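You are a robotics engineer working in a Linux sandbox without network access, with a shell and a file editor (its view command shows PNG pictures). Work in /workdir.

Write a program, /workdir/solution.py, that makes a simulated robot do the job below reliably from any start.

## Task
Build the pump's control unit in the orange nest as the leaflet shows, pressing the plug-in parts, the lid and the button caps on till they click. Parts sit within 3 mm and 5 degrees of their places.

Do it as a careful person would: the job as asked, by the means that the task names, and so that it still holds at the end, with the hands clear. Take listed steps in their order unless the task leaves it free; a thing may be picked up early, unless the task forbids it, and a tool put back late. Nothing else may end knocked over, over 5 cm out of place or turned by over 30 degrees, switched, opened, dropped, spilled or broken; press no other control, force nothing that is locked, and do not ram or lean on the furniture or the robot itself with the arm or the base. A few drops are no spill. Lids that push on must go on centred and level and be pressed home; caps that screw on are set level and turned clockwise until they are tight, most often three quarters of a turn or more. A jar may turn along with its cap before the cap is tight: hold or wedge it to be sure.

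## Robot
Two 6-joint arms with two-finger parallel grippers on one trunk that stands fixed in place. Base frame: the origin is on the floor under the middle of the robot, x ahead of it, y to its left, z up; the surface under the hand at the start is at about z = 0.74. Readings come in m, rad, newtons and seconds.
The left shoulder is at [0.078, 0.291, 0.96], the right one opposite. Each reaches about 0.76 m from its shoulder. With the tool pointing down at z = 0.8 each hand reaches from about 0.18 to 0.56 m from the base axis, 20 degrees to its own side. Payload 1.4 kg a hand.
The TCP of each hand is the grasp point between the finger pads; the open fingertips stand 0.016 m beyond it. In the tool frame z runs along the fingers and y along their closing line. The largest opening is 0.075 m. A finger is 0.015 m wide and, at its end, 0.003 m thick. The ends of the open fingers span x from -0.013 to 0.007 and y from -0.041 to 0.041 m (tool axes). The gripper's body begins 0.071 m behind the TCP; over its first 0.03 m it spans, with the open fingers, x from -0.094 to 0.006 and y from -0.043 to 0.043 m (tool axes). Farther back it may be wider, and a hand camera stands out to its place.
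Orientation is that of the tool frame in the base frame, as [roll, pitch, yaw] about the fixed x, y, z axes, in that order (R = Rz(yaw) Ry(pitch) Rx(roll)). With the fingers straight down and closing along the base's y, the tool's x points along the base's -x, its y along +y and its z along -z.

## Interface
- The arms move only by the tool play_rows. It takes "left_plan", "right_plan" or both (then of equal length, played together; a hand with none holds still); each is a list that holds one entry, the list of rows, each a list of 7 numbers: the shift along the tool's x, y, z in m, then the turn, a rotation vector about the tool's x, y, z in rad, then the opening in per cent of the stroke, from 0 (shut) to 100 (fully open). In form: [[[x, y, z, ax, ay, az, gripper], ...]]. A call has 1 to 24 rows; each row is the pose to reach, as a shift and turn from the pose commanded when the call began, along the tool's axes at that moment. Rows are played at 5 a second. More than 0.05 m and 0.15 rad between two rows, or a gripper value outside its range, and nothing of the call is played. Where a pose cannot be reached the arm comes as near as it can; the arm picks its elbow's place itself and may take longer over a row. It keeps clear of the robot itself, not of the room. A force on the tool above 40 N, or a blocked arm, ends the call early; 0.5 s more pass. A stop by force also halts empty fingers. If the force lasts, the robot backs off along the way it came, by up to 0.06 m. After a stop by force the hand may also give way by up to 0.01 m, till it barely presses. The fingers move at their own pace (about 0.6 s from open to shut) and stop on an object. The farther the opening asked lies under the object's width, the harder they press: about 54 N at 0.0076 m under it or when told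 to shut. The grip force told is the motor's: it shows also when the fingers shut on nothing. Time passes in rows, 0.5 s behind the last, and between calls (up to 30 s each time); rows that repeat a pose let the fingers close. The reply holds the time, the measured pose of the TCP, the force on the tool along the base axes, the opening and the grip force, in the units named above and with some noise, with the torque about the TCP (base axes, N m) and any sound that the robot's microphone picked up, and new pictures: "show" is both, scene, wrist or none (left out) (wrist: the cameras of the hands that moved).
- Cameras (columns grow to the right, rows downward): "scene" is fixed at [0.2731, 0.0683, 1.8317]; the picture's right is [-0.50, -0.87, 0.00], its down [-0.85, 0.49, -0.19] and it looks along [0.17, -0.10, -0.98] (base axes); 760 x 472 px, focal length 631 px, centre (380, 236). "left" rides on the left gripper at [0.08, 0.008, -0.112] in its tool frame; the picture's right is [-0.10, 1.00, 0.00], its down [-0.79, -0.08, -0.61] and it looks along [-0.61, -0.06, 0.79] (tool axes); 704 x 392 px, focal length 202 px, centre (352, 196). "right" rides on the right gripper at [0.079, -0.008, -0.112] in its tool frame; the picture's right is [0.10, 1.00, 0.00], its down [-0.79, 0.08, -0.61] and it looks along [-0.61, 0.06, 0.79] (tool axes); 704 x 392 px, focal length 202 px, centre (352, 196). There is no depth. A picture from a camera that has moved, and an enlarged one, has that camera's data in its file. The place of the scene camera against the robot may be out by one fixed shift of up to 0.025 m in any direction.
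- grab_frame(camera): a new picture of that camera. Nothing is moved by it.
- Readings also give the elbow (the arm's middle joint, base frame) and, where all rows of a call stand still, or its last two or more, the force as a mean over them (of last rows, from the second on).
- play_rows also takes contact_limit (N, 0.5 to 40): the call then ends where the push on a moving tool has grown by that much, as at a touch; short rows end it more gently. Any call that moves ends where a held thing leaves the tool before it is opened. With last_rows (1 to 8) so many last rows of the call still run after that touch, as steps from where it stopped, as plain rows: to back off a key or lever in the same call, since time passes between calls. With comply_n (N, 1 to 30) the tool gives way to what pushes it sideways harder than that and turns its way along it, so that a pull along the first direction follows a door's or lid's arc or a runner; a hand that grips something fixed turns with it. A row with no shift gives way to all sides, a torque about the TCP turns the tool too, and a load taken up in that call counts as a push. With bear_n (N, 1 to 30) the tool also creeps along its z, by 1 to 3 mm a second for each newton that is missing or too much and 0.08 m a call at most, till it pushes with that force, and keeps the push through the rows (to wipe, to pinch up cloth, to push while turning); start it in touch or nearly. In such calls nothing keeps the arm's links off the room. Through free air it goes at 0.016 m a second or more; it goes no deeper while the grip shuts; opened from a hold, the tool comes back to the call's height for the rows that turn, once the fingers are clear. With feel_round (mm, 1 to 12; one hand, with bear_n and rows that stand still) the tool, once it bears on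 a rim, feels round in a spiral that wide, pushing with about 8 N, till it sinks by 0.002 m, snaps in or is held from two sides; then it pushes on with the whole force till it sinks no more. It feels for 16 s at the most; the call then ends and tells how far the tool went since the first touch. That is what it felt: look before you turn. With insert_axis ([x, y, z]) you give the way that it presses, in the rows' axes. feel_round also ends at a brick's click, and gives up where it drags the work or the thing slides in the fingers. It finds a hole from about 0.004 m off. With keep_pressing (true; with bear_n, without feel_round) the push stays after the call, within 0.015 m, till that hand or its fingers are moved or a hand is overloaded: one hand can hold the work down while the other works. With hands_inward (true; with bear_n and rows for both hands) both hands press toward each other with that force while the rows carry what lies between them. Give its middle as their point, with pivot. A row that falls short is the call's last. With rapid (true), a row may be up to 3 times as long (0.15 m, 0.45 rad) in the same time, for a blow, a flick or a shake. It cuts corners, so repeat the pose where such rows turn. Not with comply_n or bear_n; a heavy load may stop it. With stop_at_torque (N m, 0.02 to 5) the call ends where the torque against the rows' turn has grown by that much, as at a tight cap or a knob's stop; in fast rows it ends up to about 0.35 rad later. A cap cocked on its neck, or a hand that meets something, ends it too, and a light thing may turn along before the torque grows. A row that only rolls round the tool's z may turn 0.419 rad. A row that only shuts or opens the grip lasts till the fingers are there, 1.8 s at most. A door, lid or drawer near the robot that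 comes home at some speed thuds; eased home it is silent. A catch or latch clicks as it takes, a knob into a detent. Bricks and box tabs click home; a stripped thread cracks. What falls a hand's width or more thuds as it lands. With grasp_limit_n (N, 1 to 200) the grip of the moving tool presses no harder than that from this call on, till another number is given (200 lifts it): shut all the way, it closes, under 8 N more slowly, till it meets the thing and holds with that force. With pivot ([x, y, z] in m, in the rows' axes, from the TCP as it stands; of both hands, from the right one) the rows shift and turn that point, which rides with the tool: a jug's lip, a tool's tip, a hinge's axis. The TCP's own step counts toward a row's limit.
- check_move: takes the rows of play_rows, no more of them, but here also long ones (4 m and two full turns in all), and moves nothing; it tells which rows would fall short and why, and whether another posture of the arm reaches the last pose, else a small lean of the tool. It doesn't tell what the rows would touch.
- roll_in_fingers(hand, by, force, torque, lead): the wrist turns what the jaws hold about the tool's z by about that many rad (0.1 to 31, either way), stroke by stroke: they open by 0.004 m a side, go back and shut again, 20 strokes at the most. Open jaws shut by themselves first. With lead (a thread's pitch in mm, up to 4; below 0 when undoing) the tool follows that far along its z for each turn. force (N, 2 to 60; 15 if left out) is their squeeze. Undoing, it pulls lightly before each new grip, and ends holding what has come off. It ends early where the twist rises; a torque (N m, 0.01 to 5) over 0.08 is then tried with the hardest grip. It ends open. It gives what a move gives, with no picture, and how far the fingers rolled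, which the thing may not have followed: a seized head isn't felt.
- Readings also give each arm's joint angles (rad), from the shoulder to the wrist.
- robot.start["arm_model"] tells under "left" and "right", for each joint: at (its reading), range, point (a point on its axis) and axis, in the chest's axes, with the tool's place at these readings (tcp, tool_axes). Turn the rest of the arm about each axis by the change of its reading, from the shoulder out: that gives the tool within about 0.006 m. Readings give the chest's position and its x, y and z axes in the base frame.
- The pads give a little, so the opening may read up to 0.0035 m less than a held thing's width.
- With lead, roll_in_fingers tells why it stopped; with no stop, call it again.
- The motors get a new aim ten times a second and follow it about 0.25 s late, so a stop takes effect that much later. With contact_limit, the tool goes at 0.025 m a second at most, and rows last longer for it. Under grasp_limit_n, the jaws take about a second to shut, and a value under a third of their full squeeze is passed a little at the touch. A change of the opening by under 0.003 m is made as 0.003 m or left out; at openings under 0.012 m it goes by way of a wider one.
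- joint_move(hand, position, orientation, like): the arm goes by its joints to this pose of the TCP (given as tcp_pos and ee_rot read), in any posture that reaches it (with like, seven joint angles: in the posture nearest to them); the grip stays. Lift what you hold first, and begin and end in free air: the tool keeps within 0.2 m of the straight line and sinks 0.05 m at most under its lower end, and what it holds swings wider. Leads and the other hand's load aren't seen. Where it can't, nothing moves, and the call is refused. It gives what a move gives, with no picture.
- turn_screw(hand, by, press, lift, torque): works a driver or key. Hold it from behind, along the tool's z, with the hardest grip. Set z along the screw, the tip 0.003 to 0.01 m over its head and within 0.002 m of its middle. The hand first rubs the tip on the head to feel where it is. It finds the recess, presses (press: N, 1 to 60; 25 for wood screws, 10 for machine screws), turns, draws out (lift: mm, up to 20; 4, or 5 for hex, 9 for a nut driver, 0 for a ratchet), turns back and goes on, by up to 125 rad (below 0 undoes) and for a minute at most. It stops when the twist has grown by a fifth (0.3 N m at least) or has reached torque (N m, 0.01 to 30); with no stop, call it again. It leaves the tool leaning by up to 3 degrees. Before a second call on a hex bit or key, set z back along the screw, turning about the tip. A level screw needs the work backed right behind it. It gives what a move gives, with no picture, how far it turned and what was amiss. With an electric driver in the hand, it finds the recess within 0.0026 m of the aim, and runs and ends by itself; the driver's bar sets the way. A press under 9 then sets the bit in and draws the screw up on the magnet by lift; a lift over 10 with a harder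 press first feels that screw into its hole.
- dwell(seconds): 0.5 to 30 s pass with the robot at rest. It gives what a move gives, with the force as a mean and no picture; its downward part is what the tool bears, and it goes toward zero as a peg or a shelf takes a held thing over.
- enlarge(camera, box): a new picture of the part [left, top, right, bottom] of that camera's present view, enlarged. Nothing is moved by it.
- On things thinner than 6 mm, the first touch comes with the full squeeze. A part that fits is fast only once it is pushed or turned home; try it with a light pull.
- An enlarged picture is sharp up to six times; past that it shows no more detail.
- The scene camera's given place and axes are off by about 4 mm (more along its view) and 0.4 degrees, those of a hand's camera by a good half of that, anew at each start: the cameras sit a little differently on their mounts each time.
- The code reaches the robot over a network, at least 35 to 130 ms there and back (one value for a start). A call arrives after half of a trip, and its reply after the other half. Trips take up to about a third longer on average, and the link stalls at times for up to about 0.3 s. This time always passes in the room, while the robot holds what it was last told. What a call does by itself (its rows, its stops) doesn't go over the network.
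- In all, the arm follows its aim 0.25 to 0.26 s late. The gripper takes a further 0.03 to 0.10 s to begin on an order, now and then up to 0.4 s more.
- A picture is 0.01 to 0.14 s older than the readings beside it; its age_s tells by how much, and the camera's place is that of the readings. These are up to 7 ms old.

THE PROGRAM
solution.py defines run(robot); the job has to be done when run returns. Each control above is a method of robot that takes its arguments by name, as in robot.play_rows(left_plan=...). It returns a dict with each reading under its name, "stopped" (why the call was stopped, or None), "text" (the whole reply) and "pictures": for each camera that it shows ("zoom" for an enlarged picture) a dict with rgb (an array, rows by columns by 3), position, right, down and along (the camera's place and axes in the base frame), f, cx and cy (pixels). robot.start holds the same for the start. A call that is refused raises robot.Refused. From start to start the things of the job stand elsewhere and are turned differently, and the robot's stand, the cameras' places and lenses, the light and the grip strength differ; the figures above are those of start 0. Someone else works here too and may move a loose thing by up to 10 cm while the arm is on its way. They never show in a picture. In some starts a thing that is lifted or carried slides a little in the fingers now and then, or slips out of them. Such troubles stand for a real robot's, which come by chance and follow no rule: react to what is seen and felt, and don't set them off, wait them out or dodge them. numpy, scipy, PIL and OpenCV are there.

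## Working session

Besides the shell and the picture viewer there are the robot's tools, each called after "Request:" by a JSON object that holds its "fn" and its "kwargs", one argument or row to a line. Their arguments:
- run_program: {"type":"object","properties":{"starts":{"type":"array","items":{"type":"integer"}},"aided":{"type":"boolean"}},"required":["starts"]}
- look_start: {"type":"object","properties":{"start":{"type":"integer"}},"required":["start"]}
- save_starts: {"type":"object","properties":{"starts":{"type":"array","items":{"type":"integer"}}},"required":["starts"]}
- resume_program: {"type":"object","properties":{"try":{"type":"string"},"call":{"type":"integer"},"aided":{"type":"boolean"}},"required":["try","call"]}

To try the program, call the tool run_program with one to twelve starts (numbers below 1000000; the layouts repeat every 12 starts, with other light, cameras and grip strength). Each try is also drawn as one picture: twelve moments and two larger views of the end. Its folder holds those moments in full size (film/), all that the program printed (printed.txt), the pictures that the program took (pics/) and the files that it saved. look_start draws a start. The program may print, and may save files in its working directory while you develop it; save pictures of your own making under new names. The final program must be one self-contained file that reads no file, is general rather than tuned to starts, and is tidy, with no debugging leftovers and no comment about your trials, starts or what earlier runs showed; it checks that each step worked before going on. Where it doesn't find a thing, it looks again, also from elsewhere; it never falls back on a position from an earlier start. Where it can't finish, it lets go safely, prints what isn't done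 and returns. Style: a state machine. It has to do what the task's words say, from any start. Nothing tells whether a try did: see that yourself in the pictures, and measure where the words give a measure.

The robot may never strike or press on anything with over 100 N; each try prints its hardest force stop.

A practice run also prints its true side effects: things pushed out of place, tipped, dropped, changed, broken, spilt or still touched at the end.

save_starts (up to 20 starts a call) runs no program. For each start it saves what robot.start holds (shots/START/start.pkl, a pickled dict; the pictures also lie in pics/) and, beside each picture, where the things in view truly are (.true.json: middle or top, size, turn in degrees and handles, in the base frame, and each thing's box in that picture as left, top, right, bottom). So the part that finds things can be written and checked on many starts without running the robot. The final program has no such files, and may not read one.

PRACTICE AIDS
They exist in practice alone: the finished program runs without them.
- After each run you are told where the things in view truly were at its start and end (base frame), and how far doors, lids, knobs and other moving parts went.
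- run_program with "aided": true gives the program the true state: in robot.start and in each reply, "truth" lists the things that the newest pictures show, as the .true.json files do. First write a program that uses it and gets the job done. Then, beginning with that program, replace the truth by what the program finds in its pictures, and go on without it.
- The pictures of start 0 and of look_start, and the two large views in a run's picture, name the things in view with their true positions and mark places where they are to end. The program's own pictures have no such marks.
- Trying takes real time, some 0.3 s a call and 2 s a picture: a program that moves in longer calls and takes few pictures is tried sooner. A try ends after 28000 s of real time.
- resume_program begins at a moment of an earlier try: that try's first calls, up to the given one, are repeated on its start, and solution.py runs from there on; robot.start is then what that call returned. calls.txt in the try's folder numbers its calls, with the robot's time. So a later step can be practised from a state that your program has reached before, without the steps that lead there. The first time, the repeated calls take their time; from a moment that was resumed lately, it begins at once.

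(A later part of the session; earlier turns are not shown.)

```bash
cd /workdir && ls && wc -l src/*.py && cat src/7_job.py
```

```text
__pycache__
build.sh
core.py
dev
pics
runs
shots
solution.py
src
start0
v
   81 src/1_geo.py
  161 src/2_solid.py
  140 src/3_parts.py
  304 src/4_vision.py
  355 src/5_arm.py
  248 src/6_plan.py
  679 src/7_job.py
 1968 total


# ---------------------------------------------------------------- the job

PARKED = np.array([0.55, 0.0, 1.55, 1.35, 0, 0])
NEST_DEPTHS = (0, 0.014, -0.014, 0.028, -0.028, 0.042)
SURE = 0.45
SLANTS = np.array([rot('z', k * 30 * DEG) @ rot('y', 32 * DEG) @ -UP for k in range(12)])
NUDGES = np.array([(0, 0), (0, 0), (0, 0), (1, 0), (-1, 0), (0, 1), (0, -1), (1, 1), (-1, -1), (1, -1), (-1, 1)])


class GiveUp(Exception):
    """The job can't be finished."""


class Part:
    def __init__(self, name, kind, base, seat):
        self.name, self.kind, self.base, self.seat = name, kind, base, pose(None, np.array(seat) * MM)
        self.pose = None      # where it lies, once recognised
        self.leads = []       # where it may lie, likeliest first
        self.refuted = []     # where it was looked for in vain
        self.place = None     # its pose in the nest's frame, once built in
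        self.faith = 0.0      # how sure we are which end of it is the top
        self.clicked = False
        self.vetted = False   # whether it is known to be within reach at its turn
        self.tries = {}

    def count(self, what, limit):
        self.tries[what] = self.tries.get(what, 0) + 1
        if self.tries[what] > limit:
            raise GiveUp(f'too many {what} for the {self.name}')
        return self.tries[what]


class Job:
    """The state machine: each state is a method that returns the next state."""

    def __init__(self, robot):
        self.robot = robot
        self.arms = [Arm(robot, hand) for hand in SIDE]
        self.parts = {step[0]: Part(*step) for step in LEAFLET}
        self.nest, self.sightings, self.stops = None, [], 0
        self.arm = self.part = self.step = self.in_hand = self.station = self.correction = None

    def run(self, state):
        while state:
            try:
                state = state()
            except Interrupted as reason:
                print('move interrupted:', reason)
                state = self.recover

    # -------- what is where

    def level(self):
        """The height above which the hands travel."""
        return BENCH + (0.088 if self.parts['lid'].place is not None else 0.068)

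    def built(self, nest=None):
        nest = self.nest if nest is None else nest
        return [(NEST.solids, nest)] + [(part.kind.solids, nest @ part.place)
                                        for part in self.parts.values() if part.place is not None]

    def loose(self):
        """The other parts that have been recognised on the bench."""
        return [(part.kind.solids, part.pose) for part in self.parts.values()
                if part is not self.part and part.place is None and part.pose is not None]

    def relief(self, *more):
        guessed = [([Drum('hidden', (0, 0), part.kind.radius / MM + 3, (0, part.kind.hi[2] / MM))],
                    pose(None, part.leads[0])) for part in self.parts.values()
                   if part is not self.part and part.place is None and part.pose is None and part.leads]
        return Relief(self.nest, self.built() + self.loose() + guessed + list(more))

    def seat(self, nest):
        base = self.parts.get(self.part.base)
        return nest @ (base.place if base else np.eye(4)) @ self.part.seat

    def around(self):
        return [self.arm.fingers()] + self.built() + self.loose()

    # -------- moving to look

    def park(self, arm):
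        arm.travel(PARKED * (arm.side, 1, 1, 1, 1, 1), self.level() + 0.05)

    def use(self, arm):
        if self.arm not in (None, arm):
            self.park(self.arm)
        self.arm = arm

    def view(self, point, distance, sights=-UP, arms=None, liking=None):
        """Brings a hand's camera to look at a point, as nearly along one of the lines of sight as it easily can."""
        options = []
        for arm, further in itertools.product(arms or self.arms, (0, 0.05, 0.12)):
            q, lines, cost = viewpoints(arm, point, distance + further, self.level(), self.nest)
            cost += 12 * (1 - lines @ np.atleast_2d(sights).T).min(1) + 15 * further + 0.5 * (self.arm is not arm)
            cost += liking(q) if liking else 0.15 * np.abs(q - arm.q).sum(1)
            if len(q):
                options.append((cost.min(), arm, q[cost.argmin()]))
        if not options:
            return False
        _, arm, q = min(options, key=lambda option: option[0])
        self.use(arm)
        arm.opening = WIDEST
        arm.travel(q, self.level())
        return True

    def valid(self, picture):
        """The pixels in which loose parts may show."""
        mask = 1 - picture.covered(self.around() if self.nest is not None else [self.arm.fingers()])
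        mask[int(0.62 * len(mask)):] = 0
        return mask

    # -------- states: getting ready

    def prepare(self):
        for arm in self.arms:
            picture = arm.develop(self.robot.start['pictures'][arm.hand])
            uv = picture.project(bench_grid(0.01)[15:60, 25:125])
            seen = picture.contains(uv) & (uv[..., 1] < 0.43 * picture.size[1])
            arm.gain = (BENCH_COLOUR / np.median(picture.sample(uv)[seen], axis=0)).astype(np.float32)
        for arm in sorted(self.arms, key=lambda arm: -arm.side * arm.q[0]):
            arm.jump(PARKED * (arm.side, 1, 1, 1, 1, 1))
        return self.calibrate

    def calibrate(self):
        """Finds each arm's joint offsets and camera mount from several views of the nest."""
        for arm in self.arms[::-1]:
            self.find_nest(arm)
            self.find_fingers(arm)
            self.adjust()
            used = [arm.q]
            while sum(sighting[0] is arm for sighting in self.sightings) < 7 and len(used) < 12:
                def novelty(q):
                    return -6 * np.linalg.norm((q[:, None] - used) * (1.5, 1.5, 1.5, 1, 1, 0.5), axis=2).min(1)

                self.view(self.nest[:3, 3], (0.25, 0.31)[len(used) % 2], arms=[arm], liking=novelty)
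                used.append(arm.q)
                self.sight_nest(arm)
        return self.survey

    def find_nest(self, arm):
        aims = [(x, y, BENCH) for x in (0.52, 0.4, 0.62) for y in (0.05, -0.15, 0.25)]
        for aim in ([] if self.nest is None else [self.nest[:3, 3]]) + aims:
            if self.view(np.array(aim), 0.36, arms=[arm]):
                picture = arm.frame()
                for _, point in spot(NEST, picture, bench_grid(2 * MM), 1 - picture.covered([arm.fingers()]))[:2]:
                    self.view(point, 0.33, arms=[arm])
                    picture = arm.zoom(point[None], NEST.radius + 0.04)
                    T, score = max((recognise(NEST, np.r_[point[:2], BENCH + dz], picture, [arm.fingers()], 0.06,
                                              (30, 30, 15, 5, 5, 20)) for dz in NEST_DEPTHS), key=lambda found: found[1])
                    if score > SURE + 0.1:
                        T = T @ NEST.turns[int(T[0, 1] < 0)]
                        self.sightings.append((arm, arm.q + arm.slack, inv(picture.T) @ T))
                        self.nest = T if self.nest is None else self.nest
                        return
        raise GiveUp('the nest was not found')

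    def sight_nest(self, arm):
        picture = arm.zoom(apply(self.nest, NEST.corners), 0.015)
        for dz in NEST_DEPTHS:
            for T in search(alone(NEST), [shifted(self.nest, dz * UP)], picture, [arm.fingers()], 0.04):
                T, share = fit(alone(NEST), T, picture, [arm.fingers()], (15, 15, 15, 3, 3, 3), 8 * MM)
                if share > SURE + 0.1:
                    self.sightings.append((arm, arm.q + arm.slack, inv(picture.T) @ T))
                    return self.adjust()

    def find_fingers(self, arm):
        fingers = [(gripper_solids(arm.width), np.eye(4))]
        picture = arm.zoom(apply(arm.tool(), [(0, y, z) for y in (-0.05, 0.05) for z in (0.016, -0.035)]), 0.005)
        T, share = fit(fingers, arm.tool(), picture, [], (3, 3, 3, 0.1, 0.1, 0.1), 8 * MM)
        if share > SURE:
            arm.mount = arm.seen_mount = inv(T) @ picture.T

    def adjust(self):
        """The arms' errors, the camera mounts and the nest's pose that best explain all sightings of the nest.

        However far the joints are off, each hand reads nearly true just over the bench ahead of its shoulder."""
        spread = np.repeat([2.5 * DEG, 15 * MM, 0.4 * MM, 0.2 * DEG], (6, 3, 3, 3))
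        noise = np.tile(np.repeat([0.7 * MM, 0.2 * DEG], 3), len(self.sightings))
        flexed = [flexure(arm.side, q) for arm, q, _ in self.sightings]
        trusted = [pose(DOWN, (0.375, 0.3 * arm.side, 0.79)) for arm in self.arms]

        def take(x):
            for arm, values in zip(self.arms, x[3:].reshape(2, -1) * spread):
                arm.offsets, arm.shift, arm.mount = values[:6], values[6:9], from_twist(values[9:]) @ arm.seen_mount
            self.nest = NEST.placed(NEST.rests[0], (x[0], x[1], BENCH), x[2])

        def errors(x):
            take(x)
            misfit = np.array([to_twist(inv(self.nest) @ arm.frames(q, flex)[6] @ arm.mount @ seen)
                               for (arm, q, seen), flex in zip(self.sightings, flexed)]).ravel() / noise
            off = [(arm.tool(joints_for(arm.side, T)) - T)[:3, 3] / MM + 0.7 * UP for arm, T in zip(self.arms, trusted)]
            return np.r_[misfit / (1 + (misfit / 3) ** 2) ** 0.25, np.ravel(off) / 1.2, x[3:]]

        first = np.r_[self.nest[:2, 3], math.atan2(self.nest[1, 0], self.nest[0, 0]), np.zeros(30)]
        take(least_squares(errors, first, x_scale=np.r_[0.01, 0.01, 0.03, np.ones(30)], max_nfev=12).x)

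    # -------- states: finding parts

    def survey(self):
        """Looks over the whole bench; each round does so from other places."""
        rounds = self.part.count('surveys', 4) if self.part else 0
        aside = (0, 0.12, -0.12)[rounds % 3]
        pictures = []
        aims = ((-0.29, 0.1), (-0.29, -0.17), (0, -0.2), (0.3, -0.17), (0.3, 0.1), (0, 0.12))
        for x, y in aims:
            if self.view(apply(self.nest, (x + aside, y, -0.008)), 0.38 - 0.02 * rounds,
                         liking=lambda q: 2 * np.abs(q[:, 0] + q[:, 5])):
                pictures.append((self.arm.frame(), self.arm.fingers()))
        if self.part:
            self.part.refuted = []
        self.take_stock(pictures, [part for part in self.parts.values() if part.place is None and part.pose is None])
        return self.choose

    def take_stock(self, pictures, parts):
        """Updates these parts from wide pictures: the large ones are recognised, the small ones get leads."""
        grid = bench_grid(2 * MM)
        for part in sorted(parts, key=lambda part: -part.kind.radius):
            found = []
            known = self.built() + [(other.kind.solids, other.pose) for other in self.parts.values()
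                                    if other.place is None and other.pose is not None]
            for picture, fingers in pictures:
                valid = 1 - picture.covered([fingers] + known)
                valid[int(0.62 * len(valid)):] = 0
                found += [(strength, np.r_[point[:2], BENCH], picture, fingers)
                          for strength, point in spot(part.kind, picture, grid, valid)
                          if furniture(self.nest, point) == 0 and picture.grain(point) < 3 * MM]
            found.sort(key=lambda lead: -lead[0])
            part.leads = []
            for _, point, _, _ in found:
                if all(np.linalg.norm(point - other) > 0.02 for other in part.leads + part.refuted):
                    part.leads.append(point)
            del part.leads[4:]
            for _, point, picture, fingers in found[:3] if part.kind.large else []:
                T, score = recognise(part.kind, point, picture, [fingers] + known, 0.04)
                if score > SURE:
                    part.pose = rested(part.kind, T)
                    break
        first, second = (part for part in self.parts.values() if part.kind is WHITE_CAP)
        if first in parts and second in parts:
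            second.leads = second.leads[1:] + second.leads[:1]

    def choose(self):
        """First all parts are found, then those are fetched that the work will put out of reach, then the next is built in."""
        left = [part for part in self.parts.values() if part.place is None]
        if not left:
            return self.finish
        for self.part in left:
            if self.part.pose is None and (self.part is left[0] or self.part.leads and self.part.tries.get('looks', 0) < 4):
                return self.look
        for turn, self.part in enumerate(left):
            if self.part.pose is not None and not self.part.vetted:
                self.part.vetted = True
                if turn and not self.within_reach(left[:turn], left[turn + 1:]):
                    return self.fetch
        self.part = left[0]
        return self.plan

    def within_reach(self, earlier, later):
        """Whether the part can be gripped once the earlier ones are built in."""
        def final(part):
            return final(self.parts[part.base]) @ part.seat if part.base in self.parts else self.nest @ part.seat

        bodies = [(part.kind.solids, final(part)) for part in earlier]
        bodies += [(part.kind.solids, part.pose) for part in later if part.pose is not None]
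        return grip_costs(self.part.kind, self.part.pose[None], self.arms, Relief(self.nest, self.built() + bodies))[0].min() < 8

    def look(self):
        """Follows the part's best lead with a close look, at a slant against the glare; if in doubt from other sides."""
        part, kind = self.part, self.part.kind
        if not part.leads:
            return self.survey
        part.count('looks', 30)
        point, sights = part.leads.pop(0), SLANTS
        for _ in range(3):
            if not self.view(point, 0.3 if kind.large else 0.23, sights):
                break
            picture = self.arm.zoom(point[None], kind.radius + 0.025)
            T, score = recognise(kind, point, picture, self.around(), 0.025)
            if score > SURE:
                part.pose, part.refuted, part.vetted, part.faith = rested(kind, T), [], False, 0.0
                return self.choose if self.top_known(picture) else self.look_for_top
            if score < 0.25:
                break
            sights = sights[np.argsort(sights @ (point - picture.eye))[:-4]]
        part.refuted.append(point)
        elsewhere = part.leads
        self.take_stock([(self.arm.frame(), self.arm.fingers())], [part])
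        part.leads = elsewhere[:1] + part.leads[:1] + elsewhere[1:]
        return self.choose

    def top_known(self, picture):
        """Turns the part's pose end for end if its marks say so; tells whether its top is known."""
< truncated lines 317-414 >
...  arm.lift(self.level())
            return self.lost
        off = to_twist(inv(before) @ part.pose @ step.grip)
        self.in_hand = from_twist(off * (1, 0, 1, 0, 1, 0)) @ inv(step.grip)
        arm.load = apply(self.in_hand, part.kind.corners)
        arm.go_straight(arm.raised(arm.q, 0.02), 0.25)
        return self.carry

    def holding(self):
        return self.arm.width > np.clip(self.step.width - 4.5 * MM, MM, 8 * MM)

    def held(self):
        return self.arm.tool() @ self.in_hand

    def see_held(self, picture, others, doubt=(2.5, 0.7, 2.5, 1, 3, 1)):
        """Measures how the part sits in the fingers, in which it may have slid or swung."""
        kind, arm = self.part.kind, self.arm
        if not self.holding():
            raise Interrupted('the fingers are empty')
        others = [arm.fingers()] + others
        axes = arm.tool()[:3, :3]
        T, share = fit_part(kind, self.held(), picture, others, doubt, 3 * MM, axes)
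        if share < SURE + 0.15:
            guesses = [turned(self.held(), axes[:, 1] * angle * DEG, apply(arm.tool(), PAD)) for angle in range(-30, 31, 6)]
            others = [fit_part(kind, guess, picture, others, (6, 1, 6, 2, 10, 2), 3 * MM, axes)
                      for guess in search(alone(kind), guesses, picture, others, 0.012)[:3]]
            T, share = max([(T, share)] + [found for found in others if found[1] > max(1.25 * share, share + 0.1, 0.35)],
                           key=lambda found: found[1])
        if share > SURE - 0.2:
            self.in_hand = inv(arm.tool()) @ T
            arm.load = apply(self.in_hand, kind.corners)

    def carry(self):
        """Takes the part to above where it is to go, and checks how it sits in the fingers."""
        part, step, arm = self.part, self.step, self.arm
        part.count('carries', 30)
        if step.target is None:
            return self.put_aside
        arm.travel(arm.joints(step.target @ inv(self.in_hand)), self.level())
        self.see_held(arm.zoom(apply(self.held(), part.kind.corners), 0.012), self.built() + self.loose())
        tool, wider = step.target @ inv(self.in_hand), WIDER_TO_RELEASE if step.final else WIDER_TO_PICK
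        if np.isinf(effort(arm, tool[None], np.array([step.width]), wider, self.relief(), True)[0]):
            return self.replan
        step.grip, self.station, self.correction = inv(self.in_hand), self.nest, np.zeros(3)
        return self.align if step.final else self.set_down

    def replan(self):
        """The part doesn't sit in the fingers as planned: finds a way on from the grip as it is."""
        part, step, relief = self.part, self.step, self.relief()
        step.grip = inv(self.in_hand)
        if part.count('changes of plan', 12) % 3:
            self.step = plan_step(part.kind, step.source, self.seat(self.nest), self.arms, relief, step)
            if self.step:
                return self.carry
        self.step = step
        return self.put_aside

    def put_aside(self):
        """Sets the held part down on a free spot, the way up that it had when it was picked."""
        step, arm, kind = self.step, self.arm, self.part.kind
        spot = self.relief().free_spots(kind.radius, [(0.46, 0.4 * arm.side)])[0]
        q = arm.joints(step.source @ inv(self.in_hand))
        tool = turned(arm.tool(q), UP * (arm.joints(pose(DOWN, spot + 0.03 * UP))[0] - q[0]), shoulder(arm.side))
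        tool = shifted(tool, (spot - apply(tool @ self.in_hand, kind.middle)) * (1, 1, 0))
        tool = shifted(tool, UP * (BENCH - apply(tool, np.r_[arm.load, hull(step.width)])[:, 2].min()))
        step.target = tool @ self.in_hand
        arm.travel(arm.joints(tool), self.level())
        self.set_down()
        self.part.leads, self.part.pose = [np.r_[apply(self.part.pose, kind.middle)[:2], BENCH]], None
        return self.look

    def set_down(self):
        part, step, arm = self.part, self.step, self.arm
        goal = step.target @ inv(self.in_hand)
        foot = apply(inv(goal), np.r_[apply(step.target, part.kind.middle)[:2], BENCH])
        hover = arm.swung(goal, foot, 5 * MM)
        arm.go_straight(arm.joints(hover), 0.4)
        arm.settle(hover, foot, (6, 6, 2.5, 0.9, 0.9, 3))
        arm.lower(foot, 10 * MM)
        self.let_go(foot, WIDER_TO_PICK)
        part.pose = rested(part.kind, part.pose)
        return self.choose

    def let_go(self, foot, wider):
        arm = self.arm
        arm.press(foot, 0.5, 0.3)
        self.part.pose = self.held()
        arm.load, self.in_hand = np.zeros((0, 3)), None
        arm.grip(self.step.width + wider)
        arm.go_straight(arm.raised(arm.q, 0.025), 0.25)
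        arm.lift(self.level())

    def recover(self):
        """After a stop, or with nothing in the fingers: backs off and takes up the work from where things are."""
        self.stops += 1
        if self.stops > 25:
            raise GiveUp('too many moves were stopped')
        arm, part = self.arm, self.part
        if self.in_hand is not None:
            arm.grip(0)
            if self.holding():
                arm.lift(self.level())
                return self.carry
            part.pose, part.clicked, self.in_hand, arm.load = self.held(), False, None, np.zeros((0, 3))
        if arm:
            arm.grip(arm.width + WIDER_TO_RELEASE)
            arm.lift(self.level())
        if part is None:
            return self.calibrate
        return self.look if part.pose is None else self.check if self.on_seat() else self.lost

    # -------- states: building in

    def on_seat(self):
        return np.linalg.norm((self.part.pose - self.seat(self.nest))[:3, 3]) < 0.015

    def see_station(self, picture, held):
        """Measures the nest and the part's base, as they show from the present posture; False if they don't."""
        base = self.parts.get(self.part.base)
        carriers = [part for part in dict.fromkeys((self.parts['case'], base)) if part and part.place is not None]
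        group = alone(NEST) + [(part.kind.solids, part.place) for part in carriers]
        others = [self.arm.fingers(), *held] + [(part.kind.solids, self.station @ part.place) for part in self.parts.values()
                                                if part.place is not None and part not in carriers]
        T, share = fit(group, self.station, picture, others, (3, 3, 2, 0.4, 0.4, 0.7), 3 * MM)
        for dz in (0, -5 * MM, 5 * MM):
            for guess in search(group, [shifted(self.nest, dz * UP)], picture, others, 0.012) if share < 0.55 else ():
                other = fit(group, guess, picture, others, (5, 5, 3, 0.7, 0.7, 1), 3 * MM)
                T, share = other if other[1] > share + 0.03 else (T, share)
        if share < 0.3:
            return False
        self.station = T
        if base:
            others += [(solids, T @ place) for solids, place in group[:-1]]
            seen, share = fit(alone(base.kind), T @ base.place, picture, others, (0.7, 0.7, 0.1, 0.05, 0.05, 0.5), 1.5 * MM)
            if share > 0.35:
                base.place = base.place @ from_twist(to_twist(inv(T @ base.place) @ seen) * (1, 1, 0, 0, 0, 1))
        return True

    def measure_fit(self):
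        """Measures the held part and its seat in one picture; returns the pose that the part is to end in."""
        kind, arm = self.part.kind, self.arm
        points = np.r_[apply(self.held(), kind.corners), apply(self.seat(self.station), kind.corners)]
        picture = arm.zoom(points, 0.025)
        if not self.see_station(picture, [(kind.solids, self.held())]):
            self.see_station(arm.zoom(apply(self.nest, NEST.corners), 0.01), [(kind.solids, self.held())])
        self.see_held(picture, self.built(self.station), (1, 0.5, 1, 0.5, 1.5, 0.5))
        return kind.nearest_alike(self.seat(self.station), self.step.target)

    def align(self):
        """Brings the part to where a turn of the shoulder will lower it into its seat; a little aside after misses."""
        part, kind, arm = self.part, self.part.kind, self.arm
        attempt = part.count('attempts', 2 * len(NUDGES)) - 1
        aside = self.correction + np.r_[NUDGES[attempt % len(NUDGES)], 0] * kind.play * MM
        near = 0.52 * kind.play
        tolerance = (near, near, 3, 1.3, 1.3, 10 if kind.round else near / (max(kind.radius / MM, 20) * DEG))
        for shot in range(6):
            self.step.target = self.measure_fit()
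            slid = to_twist(self.in_hand @ self.step.grip)
            if np.linalg.norm(slid[3:]) > 6 * DEG or np.linalg.norm(slid[:3]) > 5 * MM:
                return self.carry
            mouth, foot = shifted(self.step.target, aside + (kind.entry - MM) * UP), self.in_hand[:3, 3]
            height = (self.held() - mouth)[2, 3]
            off = to_twist(inv(mouth) @ arm.swung(arm.tool(), foot, -height) @ self.in_hand)
            print(f'   off {np.round(off[:3] / MM, 2)} {np.round(off[3:] / DEG, 2)} gap {height / MM - 1:.1f}')
            miss = max(np.hypot(*off[:2]), abs(off[5]) * kind.radius * (not kind.round)) / (kind.play * MM)
            if shot == 5 or shot and miss < 0.5 + 0.1 * shot and np.hypot(*off[3:5]) < 2.2 * DEG:
                return self.insert
            goal = mouth @ inv(self.in_hand)
            hover = arm.swung(goal, foot, 6 * MM)
            path = unit(apply(hover, foot) - apply(goal, foot))
            across = unit(np.cross(path, (1, 0, 0)))
            if shot == 0:
                arm.go_straight(arm.joints(hover), 0.3)
            arm.settle(hover, foot, tolerance, np.c_[across, np.cross(path, across), path], 10)

    def insert(self):
        """Lowers the part and bears on it; unless it clicks, looks whether it has gone in or stands on the rim."""
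        part, kind, arm = self.part, self.part.kind, self.arm
        arm.heard, foot = '', self.in_hand[:3, 3]
        arm.lower(foot, (self.held() - self.step.target)[2, 3] - kind.entry + 12 * MM)
        self.report('lowered', self.step.target)
        self.bear_down(foot, (7, 13, 19, 25)[:2 + part.tries['attempts']] if kind.clicks else (5,))
        self.report('borne', self.step.target)
        if 'snap' in arm.heard:
            return self.press
        off = to_twist(inv(self.measure_fit()) @ self.held())
        print(f'   seen {np.round(off[:3] / MM, 2)} {np.round(off[3:] / DEG, 2)}')
        if off[2] < (kind.entry - 3 * MM if kind.clicks else 3 * MM):
            return self.press
        sight = apply(self.held(), kind.middle) - (arm.tool() @ arm.mount)[:3, 3]
        if abs(off[2] - kind.entry) < 3 * MM:
            self.correction = 0.7 * (off[2] - kind.entry) * sight / min(sight[2], -0.1)
        arm.press(foot, 0.5, 0.3)
        arm.go_straight(arm.raised(arm.q, 0.012), 0.2)
        return self.align

    def report(self, what, target):
        off = to_twist(inv(target) @ self.held())
        print('  ', what, np.round(off[:3] / MM, 2), np.round(off[3:] / DEG, 2), 'snap' in self.arm.heard)

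    def bear_down(self, point, forces):
        """Presses harder and harder till the part clicks."""
        for force in forces:
            if 'snap' not in self.arm.heard:
                with contextlib.suppress(Interrupted):
                    self.arm.press(point, force)
                print('   pressed', force, 'snap' in self.arm.heard)

    def press(self):
        foot = self.in_hand[:3, 3]
        self.bear_down(foot, (24, 29) if self.part.kind.clicks else ())
        self.let_go(foot, WIDER_TO_RELEASE)
        self.part.clicked = 'snap' in self.arm.heard
        return self.check

    def check(self):
        """Looks whether the part is home; if not it is pushed again, or taken up again."""
        part, kind, arm = self.part, self.part.kind, self.arm
        part.count('checks', 10)
        arm.grip(WIDEST)
        picture = arm.zoom(apply(part.pose, kind.corners), 0.03)
        self.see_station(picture, [(kind.solids, part.pose)])
        seat = kind.nearest_alike(self.seat(self.station), part.pose)
        others = [arm.fingers()] + self.built(self.station)
        doubt = np.r_[0.3 * kind.play, 0.3 * kind.play, 2, 1, 1, 1]
        T, share = max((fit(alone(kind), shifted(seat, dz * UP), picture, others, doubt, 2 * MM)
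                        for dz in np.linspace(0, kind.entry, 4)), key=lambda found: found[1])
        off = to_twist(inv(seat) @ T)
        print(f'{part.name}: check', np.round(off[:3] / MM, 2), np.round(off[3:] / DEG, 2), round(share, 2), part.clicked)
        seen = share > 0.33 and np.hypot(*off[:2]) < 2.5 * MM and np.linalg.norm(off[3:]) < 4 * DEG
        pushed = not kind.clicks or part.clicked or part.tries.get('pushes', 0) >= 2
        if (seen and off[2] < 2 * MM and pushed) or (part.clicked and not seen):
            part.place = inv(self.station) @ seat @ from_twist(off * (1, 1, 0, 0, 0, 1) * (seen and kind.large))
            return self.choose
        part.pose = T
        if not seen:
            return self.lost
        self.top_known(picture)
        part.pose = self.nest @ inv(self.station) @ part.pose
        return self.push_home if kind.clicks and off[2] < kind.entry and part.pose[2, 2] > 0 else self.plan

    def push_home(self):
        """Presses on the part's top with the shut fingertips."""
        part, kind = self.part, self.part.kind
        part.count('pushes', 4)
        crown = apply(inv(self.seat(self.nest)) @ part.pose, (0, 0, kind.crown))
        push = plan_push(apply(self.seat(self.nest), crown), self.arms, self.relief())
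        if push is None:
            raise GiveUp(f'no way to press on the {part.name}')
        arm, tip, tool = push
        self.use(arm)
        arm.opening = 0
        arm.travel(arm.joints(tool), self.level() + 0.01)
        for _ in range(2):
            self.see_station(arm.zoom(apply(part.pose, kind.corners), 0.04), [(kind.solids, part.pose)])
            hover = arm.swung(shifted(tool, apply(self.seat(self.station), crown) - apply(tool, tip)), tip, 6 * MM)
            arm.go_straight(arm.joints(hover), 0.3)
            arm.settle(hover, tip, (1, 1, 2, 2, 2, 5))
        arm.heard = ''
        arm.lower(tip, 12 * MM)
        self.bear_down(tip, (12, 20, 27, 33))
        arm.press(tip, 0.5, 0.3)
        part.clicked |= 'snap' in arm.heard
        arm.go_straight(arm.raised(arm.q, 0.02), 0.25)
        arm.lift(self.level())
        return self.check

    def finish(self):
        self.park(self.arm)
        print('the control unit is built')

    def give_up(self, reason):
        """Lets go safely and tells what is left."""
        with contextlib.suppress(Interrupted, self.robot.Refused):
            if self.in_hand is not None and self.holding():
                self.put_aside()
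            if self.arm:
                self.park(self.arm)
        print(f'not done ({reason}):', ', '.join(name for name, part in self.parts.items() if part.place is None))


def run(robot):
    job = Job(robot)
    try:
        job.run(job.prepare)
    except (GiveUp, robot.Refused) as reason:
        job.give_up(reason)
```

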